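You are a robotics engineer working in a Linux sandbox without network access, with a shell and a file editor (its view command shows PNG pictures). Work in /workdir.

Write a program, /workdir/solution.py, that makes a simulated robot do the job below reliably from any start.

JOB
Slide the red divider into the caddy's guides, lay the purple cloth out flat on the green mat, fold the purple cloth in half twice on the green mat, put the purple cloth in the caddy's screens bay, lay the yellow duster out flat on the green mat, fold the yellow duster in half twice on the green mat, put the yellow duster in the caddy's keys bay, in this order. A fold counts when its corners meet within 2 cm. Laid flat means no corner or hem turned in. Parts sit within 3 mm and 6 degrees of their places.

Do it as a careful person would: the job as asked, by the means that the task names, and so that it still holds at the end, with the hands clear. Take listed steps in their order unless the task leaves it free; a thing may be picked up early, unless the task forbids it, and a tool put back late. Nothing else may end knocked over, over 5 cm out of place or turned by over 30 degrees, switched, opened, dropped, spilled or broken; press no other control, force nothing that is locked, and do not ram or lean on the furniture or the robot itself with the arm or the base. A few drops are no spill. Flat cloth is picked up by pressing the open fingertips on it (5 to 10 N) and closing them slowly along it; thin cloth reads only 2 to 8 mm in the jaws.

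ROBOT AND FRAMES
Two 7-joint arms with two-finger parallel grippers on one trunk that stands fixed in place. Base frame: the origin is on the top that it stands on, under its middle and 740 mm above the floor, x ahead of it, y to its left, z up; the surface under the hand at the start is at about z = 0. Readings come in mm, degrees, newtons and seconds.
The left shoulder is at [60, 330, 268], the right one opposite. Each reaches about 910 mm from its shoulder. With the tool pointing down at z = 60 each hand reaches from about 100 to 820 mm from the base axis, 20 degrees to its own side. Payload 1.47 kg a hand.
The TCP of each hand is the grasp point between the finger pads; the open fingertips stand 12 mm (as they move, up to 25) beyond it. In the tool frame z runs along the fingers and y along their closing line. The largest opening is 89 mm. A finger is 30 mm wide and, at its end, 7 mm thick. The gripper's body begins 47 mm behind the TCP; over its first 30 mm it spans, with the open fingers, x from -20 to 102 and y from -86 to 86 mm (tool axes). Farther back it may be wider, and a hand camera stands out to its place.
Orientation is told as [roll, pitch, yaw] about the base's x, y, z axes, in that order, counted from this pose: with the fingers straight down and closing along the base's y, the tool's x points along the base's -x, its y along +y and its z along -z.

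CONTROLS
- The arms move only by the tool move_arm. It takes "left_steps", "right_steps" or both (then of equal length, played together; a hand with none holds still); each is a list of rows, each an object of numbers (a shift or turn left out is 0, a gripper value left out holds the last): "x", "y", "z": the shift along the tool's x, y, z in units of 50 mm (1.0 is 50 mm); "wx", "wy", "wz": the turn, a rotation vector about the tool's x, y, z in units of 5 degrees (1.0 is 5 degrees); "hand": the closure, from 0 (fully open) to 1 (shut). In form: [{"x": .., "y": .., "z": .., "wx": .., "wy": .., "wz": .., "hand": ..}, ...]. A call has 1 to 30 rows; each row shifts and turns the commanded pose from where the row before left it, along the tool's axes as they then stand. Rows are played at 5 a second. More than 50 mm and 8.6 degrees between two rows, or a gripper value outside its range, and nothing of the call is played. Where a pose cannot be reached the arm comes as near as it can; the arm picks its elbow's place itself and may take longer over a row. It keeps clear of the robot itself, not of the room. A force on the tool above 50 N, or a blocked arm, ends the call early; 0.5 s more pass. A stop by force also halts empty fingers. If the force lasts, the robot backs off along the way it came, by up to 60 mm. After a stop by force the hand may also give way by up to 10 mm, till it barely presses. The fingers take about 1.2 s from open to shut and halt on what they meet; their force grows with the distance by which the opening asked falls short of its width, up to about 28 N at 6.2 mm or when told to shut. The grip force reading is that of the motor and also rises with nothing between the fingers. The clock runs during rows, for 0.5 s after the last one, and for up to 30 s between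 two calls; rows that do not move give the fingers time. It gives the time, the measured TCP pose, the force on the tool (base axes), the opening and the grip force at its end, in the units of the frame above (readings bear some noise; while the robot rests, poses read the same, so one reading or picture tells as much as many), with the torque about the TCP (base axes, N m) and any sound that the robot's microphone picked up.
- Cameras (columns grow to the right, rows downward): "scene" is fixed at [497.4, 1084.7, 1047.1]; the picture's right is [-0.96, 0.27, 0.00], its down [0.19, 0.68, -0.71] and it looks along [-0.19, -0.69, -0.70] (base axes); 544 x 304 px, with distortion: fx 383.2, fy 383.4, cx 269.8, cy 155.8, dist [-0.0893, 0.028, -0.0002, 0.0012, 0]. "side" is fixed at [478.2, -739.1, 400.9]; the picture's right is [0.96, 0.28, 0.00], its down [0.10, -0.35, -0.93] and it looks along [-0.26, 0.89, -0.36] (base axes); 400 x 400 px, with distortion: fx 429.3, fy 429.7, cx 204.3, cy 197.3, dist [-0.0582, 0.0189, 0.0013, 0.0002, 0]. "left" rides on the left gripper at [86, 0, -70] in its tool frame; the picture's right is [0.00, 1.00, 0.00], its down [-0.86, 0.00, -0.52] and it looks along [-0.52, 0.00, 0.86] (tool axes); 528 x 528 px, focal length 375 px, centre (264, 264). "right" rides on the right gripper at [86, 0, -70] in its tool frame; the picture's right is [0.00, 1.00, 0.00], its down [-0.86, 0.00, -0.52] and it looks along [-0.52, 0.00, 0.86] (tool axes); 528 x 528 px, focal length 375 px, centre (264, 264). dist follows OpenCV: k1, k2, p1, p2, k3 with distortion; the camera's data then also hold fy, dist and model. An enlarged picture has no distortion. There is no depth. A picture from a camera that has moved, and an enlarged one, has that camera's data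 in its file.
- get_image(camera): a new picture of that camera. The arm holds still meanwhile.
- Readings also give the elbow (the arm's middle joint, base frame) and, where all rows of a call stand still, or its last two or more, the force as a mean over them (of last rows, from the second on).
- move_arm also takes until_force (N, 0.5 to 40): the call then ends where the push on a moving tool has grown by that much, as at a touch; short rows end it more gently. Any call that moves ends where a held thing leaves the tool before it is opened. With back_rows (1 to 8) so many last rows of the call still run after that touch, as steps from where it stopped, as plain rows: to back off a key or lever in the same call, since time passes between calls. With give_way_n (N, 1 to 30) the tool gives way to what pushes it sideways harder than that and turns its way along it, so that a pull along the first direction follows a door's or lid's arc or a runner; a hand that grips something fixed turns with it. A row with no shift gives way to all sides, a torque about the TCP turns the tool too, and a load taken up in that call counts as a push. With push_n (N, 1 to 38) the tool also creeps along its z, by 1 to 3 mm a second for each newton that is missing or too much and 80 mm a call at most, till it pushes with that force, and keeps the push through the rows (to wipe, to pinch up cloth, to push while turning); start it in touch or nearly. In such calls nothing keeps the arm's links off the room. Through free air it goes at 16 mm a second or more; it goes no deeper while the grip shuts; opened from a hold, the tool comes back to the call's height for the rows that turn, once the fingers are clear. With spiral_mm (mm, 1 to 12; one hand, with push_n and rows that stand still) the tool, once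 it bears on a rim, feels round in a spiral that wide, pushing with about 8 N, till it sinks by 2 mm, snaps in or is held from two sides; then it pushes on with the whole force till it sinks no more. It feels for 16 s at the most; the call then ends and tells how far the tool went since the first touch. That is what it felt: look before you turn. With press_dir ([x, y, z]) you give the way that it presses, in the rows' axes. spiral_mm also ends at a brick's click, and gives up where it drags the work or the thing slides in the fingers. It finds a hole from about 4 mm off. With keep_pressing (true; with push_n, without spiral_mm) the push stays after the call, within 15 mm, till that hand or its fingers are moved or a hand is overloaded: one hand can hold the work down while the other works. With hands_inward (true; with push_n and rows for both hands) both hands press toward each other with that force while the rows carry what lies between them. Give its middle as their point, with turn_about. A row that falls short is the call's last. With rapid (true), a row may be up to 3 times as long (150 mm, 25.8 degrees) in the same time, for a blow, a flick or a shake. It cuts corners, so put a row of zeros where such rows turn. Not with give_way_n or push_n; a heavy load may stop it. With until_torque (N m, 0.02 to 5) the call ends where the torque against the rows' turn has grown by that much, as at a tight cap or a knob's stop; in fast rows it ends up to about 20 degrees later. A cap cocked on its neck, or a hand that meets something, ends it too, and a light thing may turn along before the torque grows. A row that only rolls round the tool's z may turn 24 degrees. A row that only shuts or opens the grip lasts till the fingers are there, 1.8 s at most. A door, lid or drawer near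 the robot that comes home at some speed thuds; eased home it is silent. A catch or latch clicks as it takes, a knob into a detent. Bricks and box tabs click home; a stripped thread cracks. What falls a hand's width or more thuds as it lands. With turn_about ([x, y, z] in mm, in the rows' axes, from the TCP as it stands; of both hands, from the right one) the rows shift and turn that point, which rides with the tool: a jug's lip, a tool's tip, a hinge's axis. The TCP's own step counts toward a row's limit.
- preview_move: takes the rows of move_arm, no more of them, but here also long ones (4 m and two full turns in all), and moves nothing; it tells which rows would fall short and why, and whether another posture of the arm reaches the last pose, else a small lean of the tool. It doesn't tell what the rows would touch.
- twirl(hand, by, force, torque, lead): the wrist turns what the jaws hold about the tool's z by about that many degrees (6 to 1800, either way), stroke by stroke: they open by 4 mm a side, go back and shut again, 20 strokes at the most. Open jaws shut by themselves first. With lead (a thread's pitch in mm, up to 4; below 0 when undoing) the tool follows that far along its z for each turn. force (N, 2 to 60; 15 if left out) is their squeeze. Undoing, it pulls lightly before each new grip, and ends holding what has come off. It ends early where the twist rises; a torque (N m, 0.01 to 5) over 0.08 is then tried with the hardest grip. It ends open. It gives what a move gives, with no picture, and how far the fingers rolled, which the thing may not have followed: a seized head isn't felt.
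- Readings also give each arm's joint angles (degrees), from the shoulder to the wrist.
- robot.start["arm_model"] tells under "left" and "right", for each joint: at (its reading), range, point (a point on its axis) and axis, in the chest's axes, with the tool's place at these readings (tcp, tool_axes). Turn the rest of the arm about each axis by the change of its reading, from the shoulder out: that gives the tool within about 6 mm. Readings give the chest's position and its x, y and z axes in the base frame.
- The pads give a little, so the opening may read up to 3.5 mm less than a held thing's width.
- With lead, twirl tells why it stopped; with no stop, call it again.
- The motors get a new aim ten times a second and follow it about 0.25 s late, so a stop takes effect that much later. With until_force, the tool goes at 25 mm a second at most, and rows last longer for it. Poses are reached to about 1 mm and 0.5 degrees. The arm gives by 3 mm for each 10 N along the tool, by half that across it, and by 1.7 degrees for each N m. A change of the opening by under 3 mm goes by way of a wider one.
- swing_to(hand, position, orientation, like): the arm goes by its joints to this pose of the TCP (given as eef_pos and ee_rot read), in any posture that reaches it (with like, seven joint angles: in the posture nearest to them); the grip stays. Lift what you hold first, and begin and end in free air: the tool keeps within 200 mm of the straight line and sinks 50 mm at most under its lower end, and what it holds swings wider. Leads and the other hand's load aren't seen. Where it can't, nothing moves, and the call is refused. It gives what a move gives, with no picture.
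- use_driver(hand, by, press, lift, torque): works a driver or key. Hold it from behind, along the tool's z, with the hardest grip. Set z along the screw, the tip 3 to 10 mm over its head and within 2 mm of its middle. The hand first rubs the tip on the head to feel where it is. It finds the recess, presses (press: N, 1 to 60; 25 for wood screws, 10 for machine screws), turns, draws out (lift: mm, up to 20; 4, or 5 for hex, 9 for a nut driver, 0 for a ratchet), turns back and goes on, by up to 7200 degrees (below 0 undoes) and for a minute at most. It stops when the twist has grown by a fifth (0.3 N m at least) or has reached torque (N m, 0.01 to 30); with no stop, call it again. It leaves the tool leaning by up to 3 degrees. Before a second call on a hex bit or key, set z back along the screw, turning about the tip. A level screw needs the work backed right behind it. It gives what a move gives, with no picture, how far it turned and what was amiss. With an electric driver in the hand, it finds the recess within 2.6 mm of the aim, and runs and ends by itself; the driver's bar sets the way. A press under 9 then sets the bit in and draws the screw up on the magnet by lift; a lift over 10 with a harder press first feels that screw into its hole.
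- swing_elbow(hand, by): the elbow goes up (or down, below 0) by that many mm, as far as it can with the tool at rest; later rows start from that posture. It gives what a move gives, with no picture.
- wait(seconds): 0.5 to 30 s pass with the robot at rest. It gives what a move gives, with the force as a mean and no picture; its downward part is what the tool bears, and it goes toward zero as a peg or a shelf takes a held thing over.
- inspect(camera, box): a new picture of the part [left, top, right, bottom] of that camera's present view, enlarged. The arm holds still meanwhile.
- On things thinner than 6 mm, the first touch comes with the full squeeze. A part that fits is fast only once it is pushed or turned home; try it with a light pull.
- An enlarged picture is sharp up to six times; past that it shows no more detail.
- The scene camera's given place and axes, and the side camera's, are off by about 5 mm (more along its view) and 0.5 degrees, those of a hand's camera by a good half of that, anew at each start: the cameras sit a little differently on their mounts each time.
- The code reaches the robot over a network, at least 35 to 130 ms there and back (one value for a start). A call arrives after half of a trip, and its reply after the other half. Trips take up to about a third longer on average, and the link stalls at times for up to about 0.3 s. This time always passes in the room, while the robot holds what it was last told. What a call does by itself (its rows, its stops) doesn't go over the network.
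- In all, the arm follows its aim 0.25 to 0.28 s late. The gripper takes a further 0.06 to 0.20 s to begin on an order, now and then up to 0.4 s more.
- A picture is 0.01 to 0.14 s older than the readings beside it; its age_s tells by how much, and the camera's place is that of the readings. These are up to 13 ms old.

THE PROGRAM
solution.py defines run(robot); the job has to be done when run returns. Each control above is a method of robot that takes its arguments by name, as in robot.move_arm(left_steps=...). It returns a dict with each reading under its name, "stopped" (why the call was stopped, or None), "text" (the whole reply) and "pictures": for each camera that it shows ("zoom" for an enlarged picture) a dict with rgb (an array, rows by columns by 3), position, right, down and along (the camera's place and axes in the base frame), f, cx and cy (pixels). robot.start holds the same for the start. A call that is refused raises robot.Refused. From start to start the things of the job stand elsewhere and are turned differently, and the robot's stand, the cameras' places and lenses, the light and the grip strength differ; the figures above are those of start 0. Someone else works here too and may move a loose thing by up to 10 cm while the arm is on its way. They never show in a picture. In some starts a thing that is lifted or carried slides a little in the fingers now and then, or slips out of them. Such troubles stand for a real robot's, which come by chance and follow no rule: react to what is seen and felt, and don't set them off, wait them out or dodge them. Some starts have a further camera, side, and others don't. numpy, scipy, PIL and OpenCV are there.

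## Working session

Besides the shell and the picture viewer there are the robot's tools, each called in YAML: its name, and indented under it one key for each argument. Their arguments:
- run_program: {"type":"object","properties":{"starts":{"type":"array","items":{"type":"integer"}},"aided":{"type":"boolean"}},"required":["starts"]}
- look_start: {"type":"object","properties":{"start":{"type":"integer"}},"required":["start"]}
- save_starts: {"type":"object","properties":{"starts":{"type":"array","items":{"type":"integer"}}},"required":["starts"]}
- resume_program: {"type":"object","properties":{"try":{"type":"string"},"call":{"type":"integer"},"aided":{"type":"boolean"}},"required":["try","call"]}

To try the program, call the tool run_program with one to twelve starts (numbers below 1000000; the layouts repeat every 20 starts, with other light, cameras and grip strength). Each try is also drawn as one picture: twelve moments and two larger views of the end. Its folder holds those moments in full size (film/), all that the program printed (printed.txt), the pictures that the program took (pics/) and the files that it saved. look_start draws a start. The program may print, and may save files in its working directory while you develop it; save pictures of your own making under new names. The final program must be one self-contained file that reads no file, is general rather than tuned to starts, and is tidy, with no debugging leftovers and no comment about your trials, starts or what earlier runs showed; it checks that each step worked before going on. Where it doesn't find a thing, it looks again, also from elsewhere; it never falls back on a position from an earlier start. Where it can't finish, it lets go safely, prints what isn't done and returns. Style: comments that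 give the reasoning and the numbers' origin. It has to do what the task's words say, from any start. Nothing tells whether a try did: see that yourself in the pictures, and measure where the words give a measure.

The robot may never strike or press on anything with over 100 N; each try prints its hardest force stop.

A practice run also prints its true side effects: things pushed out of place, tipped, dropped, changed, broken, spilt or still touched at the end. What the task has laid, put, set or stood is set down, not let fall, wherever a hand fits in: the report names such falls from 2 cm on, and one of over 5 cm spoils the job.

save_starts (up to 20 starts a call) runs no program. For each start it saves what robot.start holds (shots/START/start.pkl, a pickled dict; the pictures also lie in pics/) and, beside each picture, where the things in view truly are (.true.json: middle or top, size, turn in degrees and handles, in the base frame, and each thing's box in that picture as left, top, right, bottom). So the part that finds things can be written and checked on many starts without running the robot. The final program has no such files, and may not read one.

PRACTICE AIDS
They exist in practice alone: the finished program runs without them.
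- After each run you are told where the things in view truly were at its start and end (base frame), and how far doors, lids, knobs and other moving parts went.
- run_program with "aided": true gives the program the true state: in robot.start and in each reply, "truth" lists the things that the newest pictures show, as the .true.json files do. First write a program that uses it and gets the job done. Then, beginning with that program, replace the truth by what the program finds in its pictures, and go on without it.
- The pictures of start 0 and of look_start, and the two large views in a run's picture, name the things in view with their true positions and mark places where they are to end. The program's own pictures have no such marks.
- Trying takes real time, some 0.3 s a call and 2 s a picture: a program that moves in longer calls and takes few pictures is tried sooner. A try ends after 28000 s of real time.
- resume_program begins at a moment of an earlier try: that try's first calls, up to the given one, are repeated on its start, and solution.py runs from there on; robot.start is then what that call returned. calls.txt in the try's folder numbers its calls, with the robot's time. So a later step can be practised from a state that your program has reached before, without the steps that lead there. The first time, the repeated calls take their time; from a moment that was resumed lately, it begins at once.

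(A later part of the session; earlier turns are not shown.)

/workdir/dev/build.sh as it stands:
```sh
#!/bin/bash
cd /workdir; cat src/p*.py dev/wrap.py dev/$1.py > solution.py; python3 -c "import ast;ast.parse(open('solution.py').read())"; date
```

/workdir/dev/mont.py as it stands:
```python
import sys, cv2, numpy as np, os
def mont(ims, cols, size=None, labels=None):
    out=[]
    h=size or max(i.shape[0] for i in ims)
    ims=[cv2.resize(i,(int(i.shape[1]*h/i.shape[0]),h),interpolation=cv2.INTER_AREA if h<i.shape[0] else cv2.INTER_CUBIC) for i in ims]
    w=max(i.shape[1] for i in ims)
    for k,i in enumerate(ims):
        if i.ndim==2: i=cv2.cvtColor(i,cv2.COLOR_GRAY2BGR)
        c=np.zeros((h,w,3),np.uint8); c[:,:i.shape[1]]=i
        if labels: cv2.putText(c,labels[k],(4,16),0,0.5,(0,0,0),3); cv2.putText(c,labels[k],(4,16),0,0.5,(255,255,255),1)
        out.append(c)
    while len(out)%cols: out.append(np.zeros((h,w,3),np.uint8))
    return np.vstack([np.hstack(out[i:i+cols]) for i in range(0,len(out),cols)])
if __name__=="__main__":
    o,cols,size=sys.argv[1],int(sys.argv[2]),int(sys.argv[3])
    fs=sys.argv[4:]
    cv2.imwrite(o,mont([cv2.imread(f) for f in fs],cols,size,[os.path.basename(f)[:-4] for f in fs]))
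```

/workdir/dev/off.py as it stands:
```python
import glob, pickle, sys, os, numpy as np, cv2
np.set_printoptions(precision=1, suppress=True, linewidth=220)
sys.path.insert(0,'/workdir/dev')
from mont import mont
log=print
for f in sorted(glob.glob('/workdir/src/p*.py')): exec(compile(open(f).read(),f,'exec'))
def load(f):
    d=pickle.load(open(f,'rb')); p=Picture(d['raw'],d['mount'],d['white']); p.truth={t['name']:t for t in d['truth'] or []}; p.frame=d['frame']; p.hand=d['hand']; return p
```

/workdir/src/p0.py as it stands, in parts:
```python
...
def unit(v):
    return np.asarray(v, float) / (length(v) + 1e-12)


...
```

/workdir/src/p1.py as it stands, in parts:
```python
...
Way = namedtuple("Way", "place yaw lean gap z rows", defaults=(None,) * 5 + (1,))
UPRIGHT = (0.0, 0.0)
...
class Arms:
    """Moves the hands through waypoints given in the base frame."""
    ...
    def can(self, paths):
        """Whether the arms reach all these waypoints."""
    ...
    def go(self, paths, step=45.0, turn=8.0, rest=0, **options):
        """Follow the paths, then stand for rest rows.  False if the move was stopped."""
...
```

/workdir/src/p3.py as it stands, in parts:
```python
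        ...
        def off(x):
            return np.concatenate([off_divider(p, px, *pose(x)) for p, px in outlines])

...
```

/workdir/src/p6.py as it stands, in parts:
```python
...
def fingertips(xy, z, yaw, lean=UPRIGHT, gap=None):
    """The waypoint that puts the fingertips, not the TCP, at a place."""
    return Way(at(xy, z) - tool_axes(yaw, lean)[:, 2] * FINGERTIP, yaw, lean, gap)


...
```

```bash
cd /workdir && for s in 1 0 5 2 7; do echo == $s; awk '/divider fit \[np.float64\(0/,0' runs/013_start$s/log.txt | grep -v labels | sed -n '1p;5p;7,8p' | sed 's/  */ /g; s/STOP.*/STOP/; s/t=.*T=[0-9]*//' | cut -c1-110; done; grep -A4 "TAKE 10 {'left': 2.8" runs/013_start5/log.txt | grep mv | sed 's/  */ /g' | cut -c1-220; python3 - <<'EOF'
exec(open('/workdir/dev/off.py').read())
ims=[load('runs/013_start%s.pkl'%k).raw['rgb'][:,:,::-1] for k in ('1/k052','8/k038','0/k038','1/k033')]
cv2.imwrite('tmp/m.png',mont(ims,4,380))
EOF
```

```text
== 1
 divider fit [np.float64(0.51)] [202.2 -23.7 5.3] [ -1.7 0.1 172.3]
 mv#49 2  r [ 198.6 -24.8 65.7 -187.7 0.1 -0. ] e[-3.2 0.6 3.4] F[-0.1 0.1 0.1] o12.1 
 mv#51 15  r [ 326.3 -163. 125.4 -90.3 0.2 -0.1] e[-2.7 1.1 1.4] F[-0.1 -0.4 -0.4] o12.1 
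 TRUTH k052 [326.0, -159.0, 94.0] 90.0 0
== 0
 divider fit [np.float64(0.55)] [302.5 -26.4 4.3] [ -1.8 0.1 179.3]
 mv#35 2  r [ 301. -28.5 60.7 -180.7 0.1 -0.2] e[-1.4 -0.3 -0.6] F[-0.2 0.2 0.2] o11.5 
 mv#37 14  r [ 329.3 -164.9 124. -89.9 0.1 0.1] e[0.3 0.3 0. ] F[-0.2 -0.1 -0.6] o11.5 
 TRUTH k038 [329.0, -162.0, 97.0] 90.0 0
== 5
 divider fit [np.float64(0.56)] [285.9 -27.9 6. ] [ -1.7 0.1 178.5]
 mv#35 2  r [ 285.6 -30.1 62.8 -181.2 0.1 -0. ] e[-0.2 -0.5 -0.2] F[0.1 0.1 0.1] o11.9 
 mv#37 14  r [ 329.8 -163.1 123.8 -90. 0.1 0. ] e[ 0.3 -0. -0.2] F[ 0.2 -0.3 -0.6] o11.9 
 TRUTH k038 [330.0, -162.0, 91.0] 90.0 0
== 2
 divider fit [np.float64(0.69)] [269.5 -31.8 5.4] [ -0.2 0.1 176. ]
 mv#35 2  r [ 268.5 -31.7 62.5 -184.1 0.1 0.1] e[-0.9 0.2 0.1] F[0.1 0.1 0.1] o12.0 
 mv#37 14  r [ 329. -165.2 123.9 -90.1 -0.1 -0.1] e[-0.2 -0.4 -0.1] F[ 0. 0.1 -0.4] o11.6 
 TRUTH k038 [329.0, -163.0, 96.0] 90.0 0
== 7
 divider fit [np.float64(0.58)] [314.7 -26.1 6.4] [ -1.5 0.2 178.5]
 mv#35 2  r [ 313.6 -26.7 64.5 -181.3 0.1 0.1] e[-0.9 0.8 1.1] F[ 0. -0.1 -0. ] o12.2 
 mv#37 14  r [ 329. -164.1 125.3 -90.1 -0.1 -0.1] e[-1.3 0.3 1.3] F[ 0.1 -0.2 -0.4] o12.2 
 TRUTH k038 [329.0, -164.0, 95.0] 90.0 0
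 mv#128 13 t=199.1 T=315 l [319.3 297.8 315.1 -90.2 0. 0.2] e[-0.8 0.4 -4.9] F[0.3 0.5 0. ] o1.6 r [320.7 85.4 316.3 -90. -0.4 0.4] e[ 0.7 0.5 -3.7] F[ 0.7 0.2 -5.3] o2.8 
 mv#129 22 t=204.1 T=331 l [319.5 361.3 315.8 -90.3 -0.1 0.1] e[-0.6 0.1 -4.2] F[-0.4 0.7 0.2] o1.6 r [320.2 20.8 317.2 -90. 0.1 0.2] e[ 0.2 -0.4 -2.8] F[ 0.1 -0.2 -4.8] o2.5 {'until_force': 3} 
```

View /workdir/tmp/m.png

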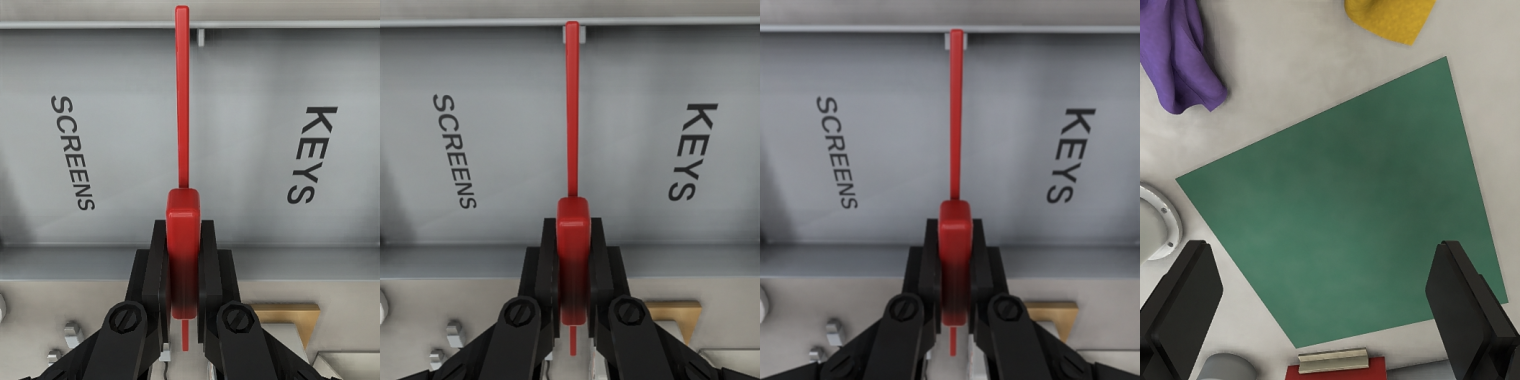

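```bash
cd /workdir && cat > dev/d2.py <<'EOF'
def dev_run(robot):
    global log
    A = Arms(robot); L = log; log = lambda *a: None
    def test(name, pl, pr, yl, yr, fwd=np.zeros(2)):
        pl, pr = np.array(pl, float), np.array(pr, float); d = unit(pl - pr); res = []
        for lean in (0, 3, 6, 10, 15):
            ok = A.can({"left": fingertips(pl, 5, yl, d * lean + fwd, 38), "right": fingertips(pr, 5, yr, -d * lean + fwd, 38)})
            res.append((lean, ok))
            if ok: break
        L(name, pl, pr, res)
    A.go({"left": Way([300, 270, 60], -90, UPRIGHT, 38), "right": [Way([300, 0, 200], -270, UPRIGHT, 38), Way([300, 70, 60])]})
    for w in (110, 96, 80): test("sym", (225, 168 + w / 2), (225, 168 - w / 2), -90, -270)
    test("sym end", (450, 216), (450, 120), -90, -270, np.array([25., 0]))
    A.go({"left": Way([245, 100, 60], -180, UPRIGHT, 38), "right": Way([460, 70, 60], -180)})
    test("f1 start", (245, 52), (443, 52), -180, -180); test("f1 end", (245, 215), (443, 215), -180, -180); test("f1 end lean", (245, 215), (443, 215), -180, -180, np.array([0, 15.]))
    test("f1 end nodrag", (245, 280), (443, 280), -180, -180)
    A.go({"left": Way([260, 100, 60], -360, UPRIGHT, 38)})
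    test("f1 start b", (245, 52), (443, 52), -360, -180); test("f1 end b", (245, 215), (443, 215), -360, -180)
    test("x start", (350, 52), (446, 52), -360, -180); test("x end", (350, 215), (446, 215), -360, -180)
    log = L
EOF
dev/build.sh d2
```

```text
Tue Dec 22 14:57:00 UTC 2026
```

resume_program:
  try: "011_start16"
  call: 8

```text
start 16: the program ran to its end; ended at 34 s after 18 calls; force stops 0; side effects: none; picture: runs/014_start16/film.png
truly, at the start (base frame, mm): red divider middle [293.0, -24.0, 34.0], turned 4.0 degrees; purple cloth middle [248.0, 497.0, 20.0], its own corners [[263.0, 506.0, 1.0], [242.0, 410.0, 1.0], [242.0, 420.0, 2.0], [193.0, 580.0, 1.0]], 21% lying open; green mat top [320.0, 190.0, 2.0], turned 90.0 degrees; caddy's screens bay top [240.0, -165.0, 4.0], turned -90.0 degrees; yellow duster middle [456.0, 494.0, 20.0], its own corners [[497.0, 484.0, 1.0], [463.0, 382.0, 1.0], [393.0, 466.0, 38.0], [493.0, 584.0, 1.0]], 28% lying open; caddy's keys bay top [420.0, -165.0, 4.0], turned -90.0 degrees; divider stand middle [293.0, -24.0, 11.0], turned 4.0 degrees; cleaning caddy middle [330.0, -165.0, 23.0], turned -90.0 degrees
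truly, at the end (base frame, mm): red divider middle [293.0, -24.0, 34.0], turned 4.0 degrees; purple cloth middle [248.0, 497.0, 20.0], its own corners [[263.0, 506.0, 1.0], [242.0, 410.0, 1.0], [242.0, 420.0, 2.0], [193.0, 580.0, 1.0]], 21% lying open; green mat top [320.0, 190.0, 2.0], turned 90.0 degrees; caddy's screens bay top [240.0, -165.0, 4.0], turned -90.0 degrees; yellow duster middle [456.0, 494.0, 20.0], its own corners [[497.0, 484.0, 1.0], [463.0, 382.0, 1.0], [393.0, 466.0, 38.0], [493.0, 584.0, 1.0]], 28% lying open; caddy's keys bay top [420.0, -165.0, 4.0], turned -90.0 degrees; divider stand middle [293.0, -24.0, 11.0], turned 4.0 degrees; cleaning caddy middle [330.0, -165.0, 23.0], turned -90.0 degrees
```

```bash
cd /workdir && cut -c1-220 runs/014_*/log.txt; for s in 2 4 7 16; do awk '/^FLAT/,/^FOLD2/' runs/013_start$s/log.txt | grep -E "TAKE|GOALS|SHAPE|TRUTH" | sed 's/array//g; s/  */ /g' | sed -n '1,2p;5,9p' | cut -c1-190; echo; done
```

```text
sym [225. 223.] [225. 113.] [(0, True)]
sym [225. 216.] [225. 120.] [(0, True)]
sym [225. 208.] [225. 128.] [(0, True)]
sym end [450. 216.] [450. 120.] [(0, True)]
f1 start [245.  52.] [443.  52.] [(0, True)]
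f1 end [245. 215.] [443. 215.] [(0, True)]
f1 end lean [245. 215.] [443. 215.] [(0, True)]
f1 end nodrag [245. 280.] [443. 280.] [(0, True)]
f1 start b [245.  52.] [443.  52.] [(0, True)]
f1 end b [245. 215.] [443. 215.] [(0, True)]
x start [350.  52.] [446.  52.] [(0, True)]
x end [350. 215.] [446. 215.] [(0, True)]
END real 12.8
TAKE 0 {'left': 2.0, 'right': 2.5}
 TRUTH k142 [[459, 297, 3], [230, 274, 5], [232, 31, 6], [455, 51, 14]] open 0.90 top 17.0
 TRUTH k146 [[458, 297, 3], [397, 288, 62], [387, 41, 63], [455, 51, 14]] open 0.50 top 74.0
GOALS {'left': (([479.5, 294.7]), ([457. , 298.3])), 'right': (([467.8, 50. ]), ([457.4, 44.1]))}
 TRUTH k151 [[459, 297, 3], [437, 292, 15], [448, 43, 19], [466, 49, 3]] open 0.49 top 20.0
SHAPE cover 0.49 corners [[338, 290], [341, 39], [463, 40], [460, 297]] sides [251.1 121.5 257. 122. ] missing [0.4 3.7 7. 3. ] crooked [1.4 4.9 2.2 1.3]
TAKE 0 {'left': 2.0}

TAKE 0 {'left': 1.6, 'right': 1.9}
 TRUTH k097 [[246, 314, 20], [472, 308, 3], [473, 67, 4], [239, 93, 11]] open 0.94 top 20.0
 TRUTH k101 [[399, 307, 77], [472, 308, 3], [474, 67, 4], [406, 86, 67]] open 0.55 top 77.0
GOALS {'left': (([470.3, 310.7]), ([472. , 306.9])), 'right': (([479.1, 70.3]), ([473.5, 67.2]))}
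 TRUTH k106 [[476, 315, 9], [475, 309, 3], [474, 67, 3], [473, 78, 10]] open 0.48 top 24.0
SHAPE cover 0.48 corners [[362, 319], [353, 68], [486, 69], [474, 320]] sides [250.9 133.4 251.1 112. ] missing [ 4.1 5.5 11.4 3.1] crooked [3. 2.4 6.5 7.6]
TAKE 0 {'left': 1.8}

TAKE 0 {'left': 2.3, 'right': 9.4}
 TRUTH k119 [[235, 43, 14], [476, 43, 3], [472, 293, 6], [242, 277, 7]] open 0.94 top 21.0
 TRUTH k123 [[395, 44, 72], [476, 43, 3], [472, 293, 6], [405, 274, 65]] open 0.54 top 79.0
GOALS {'left': (([485.1, 288.7]), ([473.1, 292.8])), 'right': (([476.8, 39.1]), ([475.6, 42.7]))}
 TRUTH k128 [[480, 48, 12], [477, 42, 3], [472, 293, 6], [461, 279, 13]] open 0.49 top 17.0
SHAPE cover 0.51 corners [[349, 294], [359, 37], [482, 40], [479, 295]] sides [257.1 123.4 255.3 129.6] missing [3.9 0.7 6.3 7.3] crooked [2.4 3. 3.5 1.7]
TAKE 0 {'left': 1.6}

TAKE 0 {'left': 2.5, 'right': 1.8}
 TRUTH k102 [[250, 298, 6], [235, 72, 20], [453, 39, 12], [477, 275, 15]] open 0.87 top 22.0
 TRUTH k106 [[400, 286, 64], [400, 61, 76], [453, 39, 12], [477, 275, 15]] open 0.49 top 77.0
GOALS {'left': (([485.1, 283.8]), ([474.9, 282.8])), 'right': (([473.7, 42.4]), ([453.8, 33.6]))}
 TRUTH k111 [[476, 278, 25], [462, 51, 13], [456, 38, 8], [480, 273, 15]] open 0.47 top 25.0
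SHAPE cover 0.48 corners [[364, 292], [337, 44], [459, 36], [486, 284]] sides [250. 122.7 249.5 122.4] missing [2.3 4.1 3.8 6.2] crooked [2.2 1.4 4.9 1.7]
TAKE 0 {'left': 8.0}
```

```bash
cd /workdir && ls && wc -l src/* dev/* && cat src/p0*.py src/p1*.py
```

```text
dev
pics
runs
shots
solution.py
src
start0
tmp
  106 src/p0.py
  109 src/p1.py
  149 src/p2.py
   79 src/p3.py
   86 src/p4.py
  168 src/p5.py
  308 src/p6.py
  173 dev/base.py
    2 dev/build.sh
    9 dev/corners.py
   23 dev/d1.py
   20 dev/d2.py
   15 dev/d3.py
   19 dev/e1.py
   22 dev/e2.py
   30 dev/e3.py
   25 dev/e4.py
   97 dev/e5.py
   34 dev/e6.py
   24 dev/e7.py
   30 dev/e8.py
    4 dev/last.sh
   17 dev/mont.py
    8 dev/off.py
   25 dev/stages.py
   26 dev/view.py
   45 dev/wrap.py
 1653 total
"""Fit the divider into the caddy, then spread, fold and stow both cloths.

Everything is found with the two hand cameras, which are first calibrated on
the edges of the mat.  Each step is checked by touch or by sight and is done
again if it has not worked.  Lengths are in mm, angles in degrees, forces in N.
"""
import itertools
from collections import namedtuple

import cv2
import numpy as np
from scipy.ndimage import gaussian_filter1d, maximum_filter1d
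from scipy.optimize import least_squares
from scipy.spatial import cKDTree
from scipy.spatial.transform import Rotation

# The robot, from its description.
HANDS = ("left", "right")
OTHER = {"left": "right", "right": "left"}
SIDE = {"left": 1.0, "right": -1.0}
SHOULDER = {hand: np.array([60.0, 330.0 * SIDE[hand]]) for hand in HANDS}
TOOL_DOWN = np.diag([-1.0, 1.0, -1.0])
CAMERA_IN_TOOL = np.array([86.0, 0.0, -70.0])
WIDE_OPEN = 89.0
FINGERTIP = 25.0  # beyond the TCP, with the fingers less than half open


# The things of the job, measured in hand camera pictures.
MAT_TOP = 2.0
CADDY_SIZE = np.array([360.0, 180.0])
CADDY_FLOOR, CADDY_RIM, GUIDE_TOP = 4.0, 45.0, 43.0
GUIDE_SPAN = 164.5  # between the middles of the two pairs of ribs
# The divider as two boxes (middle, size) about the middle of its lower edge.
DIVIDER_PLATE = np.array([[0, 0, 20.0], [171.0, 3.5, 40.0]])
DIVIDER_TAB = np.array([[0, 0, 49.0], [59.0, 11.5, 16.0]])
CLOTH_SIDE = 252.0
CLOTH_LAYER = 1.5


class Unfinished(Exception):
    """A step cannot be completed; the message says why."""


# ------------------------------------------------------------------ geometry

def length(v):
    return float(np.linalg.norm(v))


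def unit(v):
    return np.asarray(v, float) / (length(v) + 1e-12)


def heading(v):
    return float(np.degrees(np.arctan2(v[1], v[0])))


def toward(angle):
    return np.array([np.cos(np.radians(angle)), np.sin(np.radians(angle))])


def perp(v):
    return np.array([-v[1], v[0]])


def at(xy, z):
    return np.array([xy[0], xy[1], z], float)


def nearest(angle, to, period=360.0):
    """The equivalent of an angle that lies nearest to another one."""
    return to + (angle - to + period / 2) % period - period / 2


def turned(vector):
    """The matrix of a rotation vector."""
    return Rotation.from_rotvec(vector, degrees=True).as_matrix()


def area(outline):
    return cv2.contourArea(outline.astype(np.float32))


class Rect(namedtuple("Rect", "middle angle size")):
    """A rectangle on the table; size[0] runs along angle."""

    @classmethod
    def around(cls, points):
        middle, size, angle = cv2.minAreaRect(np.asarray(points, np.float32))
        if size[0] < size[1]:
            size, angle = size[::-1], angle + 90
        return cls(np.array(middle), angle, np.array(size))

    @property
    def axes(self):
        return np.array([toward(self.angle), toward(self.angle + 90)])

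    @property
    def corners(self):
        return self.middle + np.array([[1, 1], [-1, 1], [-1, -1], [1, -1]]) * self.size / 2 @ self.axes

    def outside(self, points):
        """How far points lie outside the rectangle (negative: inside)."""
        return (np.abs((points - self.middle) @ self.axes.T) - self.size / 2).max(-1)


# ---------------------------------------------------------------------- arms

# A waypoint of one hand; what is left out stays as it was.  lean is the way
# (x, y) that the wrist stands off the TCP, with the angle as its length.
Way = namedtuple("Way", "place yaw lean gap z rows", defaults=(None,) * 5 + (1,))
UPRIGHT = (0.0, 0.0)


def tool_axes(yaw, lean):
    return turned([-lean[1], lean[0], 0]) @ turned([0, 0, yaw]) @ TOOL_DOWN


def yaw_and_lean(axes):
    up = -axes[:, 2]
    lean = unit(up[:2]) * np.degrees(np.arccos(np.clip(up[2], -1, 1)))
    return heading(-(turned([lean[1], -lean[0], 0]) @ axes)[:, 0]), lean


def easy_yaw(hand, place):
    """The yaw at which the wrist is in the middle of its 350 degrees of travel."""
    return heading(np.asarray(place)[:2] - SHOULDER[hand]) - 180


class Arms:
    """Moves the hands through waypoints given in the base frame."""

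    def __init__(self, robot):
        self.robot = robot
        self.reply = robot.start
        self.aim = {hand: self.measured(hand) for hand in HANDS}

    def frame(self, hand):
        """The measured place and axes of the tool."""
        turn = Rotation.from_euler("xyz", self.reply[hand + "_ee_rot"], degrees=True)
        return np.array(self.reply[hand + "_eef_pos"], float), turn.as_matrix() @ TOOL_DOWN

    def measured(self, hand):
        place, axes = self.frame(hand)
        yaw, lean = yaw_and_lean(axes)
        return np.array([*place, nearest(yaw, easy_yaw(hand, place)), *lean])

    def place(self, hand):
        return self.aim[hand][:3].copy()

    def yaw(self, hand):
        return self.aim[hand][3]

    def gap(self, hand):
        return self.reply[hand + "_opening"]

    def rows(self, paths, step, turn):
        """Cut the hands' paths into rows of at most that step and turn."""
        paths = {hand: [path] if isinstance(path, Way) else path for hand, path in paths.items()}
        now = {hand: self.aim[hand].copy() for hand in paths}
        rows = {hand: [] for hand in paths}
        for ways in itertools.zip_longest(*paths.values(), fillvalue=Way()):
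            goals, count = [], 1
            for hand, way in zip(paths, ways):
                goal = now[hand].copy()
                for first, value in ((0, way.place), (2, way.z), (3, way.yaw), (4, way.lean)):
                    if value is not None:
                        goal[first:first + np.size(value)] = value
                change = goal - now[hand]
                count = int(np.ceil(max(count, way.rows, length(change[:3]) / step, length(change[3:]) / turn)))
                goals.append(goal)
            for hand, way, goal in zip(paths, ways, goals):
                poses = np.linspace(now[hand], goal, count + 1)
                for a, b in zip(poses, poses[1:]):
                    axes = tool_axes(a[3], a[4:])
                    shift = axes.T @ (b - a)[:3]
                    spin = Rotation.from_matrix(axes.T @ tool_axes(b[3], b[4:])).as_rotvec(degrees=True)
                    row = dict(zip(("x", "y", "z", "wx", "wy", "wz"), map(float, [*shift / 50, *spin / 5])))
                    if way.gap is not None:
                        row["hand"] = float(np.clip(1 - way.gap / WIDE_OPEN, 0, 1))
                    rows[hand].append(row)
                now[hand] = goal
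        return rows, now

    def can(self, paths):
        """Whether the arms reach all these waypoints."""
        rows, _ = self.rows(paths, 400, 60)
        try:
            reply = self.robot.preview_move(**{hand + "_steps": r[:30] for hand, r in rows.items()})
        except self.robot.Refused:
            return False
        if "fall short" in reply["text"]: log("   preview", len(next(iter(rows.values()))), reply["text"][:250].replace("\n", " | "))  # DEV
        return "fall short" not in reply["text"]

    def go(self, paths, step=45.0, turn=8.0, rest=0, **options):
        """Follow the paths, then stand for rest rows.  False if the move was stopped."""
        rows, goals = self.rows(paths, step, turn)
        rows = {hand: r + [{"x": 0.0}] * rest for hand, r in rows.items()}
        for first in range(0, max(map(len, rows.values())), 30):
            steps = {hand + "_steps": r[first:first + 30] for hand, r in rows.items()}
            self.reply = self.robot.move_arm(**steps, **options)
            log_move(self, steps, goals, options)  # DEV
            if self.reply["stopped"]:
                break
        for hand, goal in goals.items():
            # Rows go on from the last aim, unless the arm did not get there.
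            seen = self.measured(hand)
            if self.reply["stopped"] or length(seen[:3] - goal[:3]) > 10:
                goal = seen
            elif "push_n" in options:
                goal[2] = seen[2]
            self.aim[hand] = goal
        return not self.reply["stopped"]
```

```bash
cd /workdir && cat src/p2*.py src/p3*.py
```

```text
# ------------------------------------------------------------------- cameras

# Each colour as a score that is positive on it, from r = (R - G) / sum and
# b = (B - G) / sum with the table balanced to grey.  The limits lie half way
# between the table (0, 0) or the mat (-0.15, -0.05) and purple (0.06, 0.19),
# yellow (0.08, -0.24) or red (0.33, 0); second terms shut out wood and blue.
COLOURS = {
    "green": lambda r, b: np.minimum(-r - 0.07, 0.04 - b),
    "purple": lambda r, b: np.minimum(b + 0.3 * r - 0.08, r + 0.09),
    "yellow": lambda r, b: np.minimum(-b - 0.14, -b - 1.7 * r),
    "red": lambda r, b: r - 0.12 - np.abs(b),
}


class Picture:
    """A picture with its camera; mount corrects the camera's place and axes."""

    def __init__(self, raw, mount=np.zeros(6), white=None):
        self.raw = raw
        rgb = cv2.GaussianBlur(raw["rgb"].astype(np.float32), (0, 0), 0.7)
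        if white is None:
            pale = (rgb.min(2) > 0.7 * rgb.max(2)) & (rgb.min(2) > 60)
            white = np.median(rgb[pale], 0) if pale.any() else np.ones(3)
        self.white = white
        self.rgb = (rgb * white.mean() / white).astype(np.float32)
        self.centre = np.array([raw["cx"], raw["cy"]])
        self.remount(mount)

    def remount(self, mount):
        axes = np.array([self.raw[name] for name in ("right", "down", "along")]).T
        self.place = self.raw["position"] + axes @ mount[:3]
        self.axes = axes @ turned(mount[3:])

    def pixels(self, points):
        local = (points - self.place) @ self.axes
        return self.centre + self.raw["f"] * local[..., :2] / np.maximum(local[..., 2:], 1)

    def rays(self, pixels):
        return (pixels - self.centre) / self.raw["f"] @ self.axes.T[:2] + self.axes[:, 2]

    def on_level(self, pixels, z):
        rays = self.rays(pixels)
        return self.place[:2] + rays[..., :2] * (z - self.place[2]) / np.minimum(rays[..., 2:], -1e-3)

    def margin(self, pixels):
        """How many pixels from the picture's border."""
        return np.minimum(pixels, self.rgb.shape[1::-1] - pixels).min(-1)

    def plan(self, rect, z, scale):
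        """A level rectangle's brightness, with scale pixels a mm, and each pixel's place."""
        u, v = ((np.arange(n) - (n - 1) / 2) / scale for n in np.round(rect.size * scale).astype(int))
        places = rect.middle + np.dstack(np.meshgrid(u, v)) @ rect.axes
        pixels = self.pixels(np.dstack([places, np.full(places.shape[:2], z)])) - 0.5
        return cv2.remap(self.rgb.mean(2), pixels.astype(np.float32), None, cv2.INTER_LINEAR), places

    def score(self, colour):
        red, green, blue = cv2.split(self.rgb)
        total = red + green + blue + 20  # 20 keeps the grain of dark parts colourless
        return COLOURS[colour]((red - green) / total, (blue - green) / total)

    def blobs(self, colour, z, least):
        """Outlines, in fractions of pixels, of the patches of over least mm2, largest first."""
        score = self.score(colour)
        slope = np.dstack(np.gradient(score)[::-1])
        mask = cv2.morphologyEx((score > 0).astype(np.uint8), cv2.MORPH_CLOSE, np.ones((3, 3)))
        found = []
        for contour in cv2.findContours(mask, cv2.RETR_EXTERNAL, cv2.CHAIN_APPROX_NONE)[0]:
            u, v = contour[:, 0].T
            to_edge = -slope[v, u] * (score[v, u] / ((slope[v, u] ** 2).sum(1) + 1e-9))[:, None]
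            pixels = contour[:, 0] + 0.5 + np.clip(to_edge, -1, 1)
            places = self.on_level(pixels, z)
            in_reach = min(length(places.mean(0) - s) for s in SHOULDER.values()) < 680
            if in_reach and area(places) > least:
                found.append(pixels)
        return sorted(found, key=area, reverse=True)


class Eyes:
    """The two hand cameras."""

    def __init__(self, robot, arms):
        self.robot, self.arms = robot, arms
        self.mount = {hand: np.zeros(6) for hand in HANDS}
        self.white = dict.fromkeys(HANDS)

    def snap(self, hand, point=None, width=None):
        """A picture from where the hand is, enlarged to that width round a point if one is given."""
        if point is None:
            raw = self.robot.get_image(camera=hand)["pictures"][hand]
        else:
            whole = self.robot.start["pictures"][hand]
            whole = FIRST_PICS[hand]  # DEV
            size = len(whole["rgb"])
            place, axes = self.arms.frame(hand)
            x, y, z = (point - place) @ axes - CAMERA_IN_TOOL
            scale = whole["f"] / (0.86 * z - 0.52 * x)  # 0.86, 0.52: the camera's tilt on the hand
            half = np.clip(scale * width / 2, size / 12, size / 2)
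            middle = np.clip(size / 2 + scale * np.array([y, -0.86 * x - 0.52 * z]), half, size - half)
            box = [int(v) for v in (*middle - half, *middle + half)]
            raw = self.robot.inspect(camera=hand, box=box)["pictures"]["zoom"]
        keep(hand, raw, self)  # DEV
        return Picture(raw, self.mount[hand], self.white[hand])

    def go_to(self, hand, camera, yaw=None, pitch=19.0, gap=WIDE_OPEN):
        """Put the camera at a place.  At a pitch of 19 degrees the part of the
        picture that the fingers leave free is centred straight below it."""
        yaw = easy_yaw(hand, camera) if yaw is None else nearest(yaw, easy_yaw(hand, camera))
        lean = toward(yaw) * pitch
        self.arms.go({hand: Way(camera - tool_axes(yaw, lean) @ CAMERA_IN_TOOL, yaw, lean, gap)}, rest=2)

    def look(self, hand, *view, **options):
        self.go_to(hand, *view, **options)
        return self.snap(hand)

    def calibrate(self, hand, spot):
        """Find the camera's true mount, as that for which the mat's edges seen from
        four sides fall on one rectangle.  Returns the rectangle."""
        turns = np.array([120, 40, -40, -120])
        if self.arms.yaw(hand) < easy_yaw(hand, spot):
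            turns = -turns
        pictures = [self.look(hand, at(spot, height), easy_yaw(hand, spot) + turn, pitch)
                    for turn, pitch, height in zip(turns, (14, 34, 30, 12), (370, 290, 400, 330))]
        self.white[hand] = np.median([p.white / p.white.mean() for p in pictures], 0)
        pictures = [p for p in pictures if p.blobs("green", MAT_TOP, 30000)]
        if len(pictures) < 3:
            return None
        edges = [p.blobs("green", MAT_TOP, 30000)[0] for p in pictures]
        edges = [e[p.margin(e) > 4][::3] for p, e in zip(pictures, edges)]

        def places(mount):
            for picture in pictures:
                picture.remount(mount)
            return np.vstack([p.on_level(e, MAT_TOP) for p, e in zip(pictures, edges)])

        def misfit(x, used):
            # The mount is known to within about 3 mm and 0.3 degrees.
            expected = x[:6] / [3, 3, 3, 0.3, 0.3, 0.3]
            return np.r_[Rect(x[6:8], x[8], x[9:]).outside(places(x[:6])[used]), expected]

        mat = Rect.around(places(np.zeros(6)))
        x = np.r_[np.zeros(6), mat.middle, mat.angle, mat.size]
        for limit in (12, 4, 1.5):  # sheds the edges of whatever hides a part of the mat
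            used = np.abs(misfit(x, slice(None))[:-6]) < limit
            x = least_squares(misfit, x, args=(used,)).x
        self.mount[hand] = x[:6]
        log("CALIB", hand, np.round(x, 2).tolist(), used.mean(), misfit(x, used).std())  # DEV
        return Rect(x[6:8], x[8], x[9:]) if used.mean() > 0.5 else None


# ------------------------------------------------- seeing the caddy and divider

def caddy_by_labels(picture):
    """The caddy, roughly, from the two words on its floor; its angle points from SCREENS to KEYS."""
    grey, places = picture.plan(Rect(picture.place[:2], 0.0, np.array([600, 600])), CADDY_FLOOR, 1.0)
    ground = cv2.morphologyEx(grey, cv2.MORPH_CLOSE, np.ones((9, 9)))
    ink = ((grey < 0.85 * ground) & (ground > 50)).astype(np.uint8)
    joined = cv2.morphologyEx(ink, cv2.MORPH_CLOSE, cv2.getStructuringElement(cv2.MORPH_ELLIPSE, (9, 9)))
    contours = cv2.findContours(joined, cv2.RETR_LIST, cv2.CHAIN_APPROX_SIMPLE)[0]
    words = [Rect.around(places[c[:, 0, 1], c[:, 0, 0]]) for c in contours if cv2.contourArea(c) > 400]
    pairs = []
    for screens, keys in itertools.permutations(words, 2):
        # SCREENS is 94 x 14 mm and KEYS 80 x 22 mm, side by side and 180 mm apart.
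        line = keys.middle - screens.middle
        misfit = length(screens.size - (94, 14)) + length(keys.size - (80, 22)) + abs(length(line) - 180)
        misfit += sum(abs(nearest(word.angle - heading(line) - 90, 0, 180)) for word in (screens, keys))
        pairs.append((misfit, Rect(screens.middle + line / 2, heading(line), CADDY_SIZE)))
        if misfit < 40: log("  labels", misfit, screens, keys)  # DEV
    misfit, caddy = min(pairs, key=lambda pair: pair[0], default=(np.inf, None))
    return caddy if misfit < 20 else None


def guide_near(picture, spot, outward):
    """The middle of the pair of ribs near a spot: two bright tops of 8 x 3 mm round a 5 mm slot."""
    scale = 8
    grey, places = picture.plan(Rect(spot, outward, np.array([34, 44])), GUIDE_TOP, scale)
    pattern = np.zeros((15 * scale, 10 * scale), np.float32)
    for first in (2, 10):
        pattern[first * scale:(first + 3) * scale, scale:9 * scale] = 1
    match = cv2.matchTemplate(grey, cv2.GaussianBlur(pattern, (0, 0), 2), cv2.TM_CCOEFF_NORMED)
    _, best, _, (u, v) = cv2.minMaxLoc(match)
    log("  guide", best, places[v:v + len(pattern), u:u + pattern.shape[1]].mean((0, 1)))  # DEV
    return places[v:v + len(pattern), u:u + pattern.shape[1]].mean((0, 1)) if best > 0.5 else None


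def off_divider(picture, pixels, place, axes):
    """About how many mm each pixel lies outside the silhouette of a divider in this pose."""
    signs = np.array(list(itertools.product((-0.5, 0.5), repeat=3)))
    distances = []
    for middle, size in (DIVIDER_PLATE, DIVIDER_TAB):
        corners = picture.pixels(place + (middle + signs * size) @ axes.T)
        hull = corners[cv2.convexHull(corners.astype(np.float32), returnPoints=False)[:, 0]]
        normals = np.array([unit(perp(a - b)) for a, b in zip(hull, np.roll(hull, -1, 0))])
        distances.append((pixels @ normals.T - (hull * normals).sum(1)).max(1))
    return np.min(distances, 0) * length(place + axes @ DIVIDER_TAB[0] - picture.place) / picture.raw["f"]


def fit_divider(pictures, guesses, free=range(6)):
    """The divider's pose (place, axes) that best explains the red outlines, or None.
    free lists which of its own three shifts and three turns may differ from a guess."""
    outlines = [(p, np.vstack(blobs)) for p in pictures for blobs in [p.blobs("red", 30, 25)] if blobs]
    outlines = [(p, px[p.margin(px) > 3][::2]) for p, px in outlines]
    if not outlines:
        return None
    fits = []
    for place, axes in guesses:
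        def pose(x):
            change = np.zeros(6)
            change[list(free)] = x
            return place + axes @ change[:3], axes @ turned(change[3:])

        def off(x):
            return np.concatenate([off_divider(p, px, *pose(x)) for p, px in outlines])

        def misfit(x, soft):
            # An outline inside the silhouette may only be the edge of something in front.
            distance = off(x)
            limit = np.where(distance > 0, 4 * soft, soft)
            return np.r_[distance / np.hypot(1, distance / limit), 0.01 * x]

        x = np.zeros(len(free))
        for soft in (8, 2, 0.5):
            x = least_squares(misfit, x, args=(soft,), diff_step=1e-3, max_nfev=25).x
        fits.append((np.mean(np.abs(off(x)) < 1) - 2 * np.mean(off(x) > 2), pose(x)))
    share, best = max(fits, key=lambda fit: fit[0])
    log("  divider fit", [round(f[0], 2) for f in fits], best[0], Rotation.from_matrix(best[1]).as_euler("xyz", degrees=True))  # DEV
    return best if share > 0.5 else None
```

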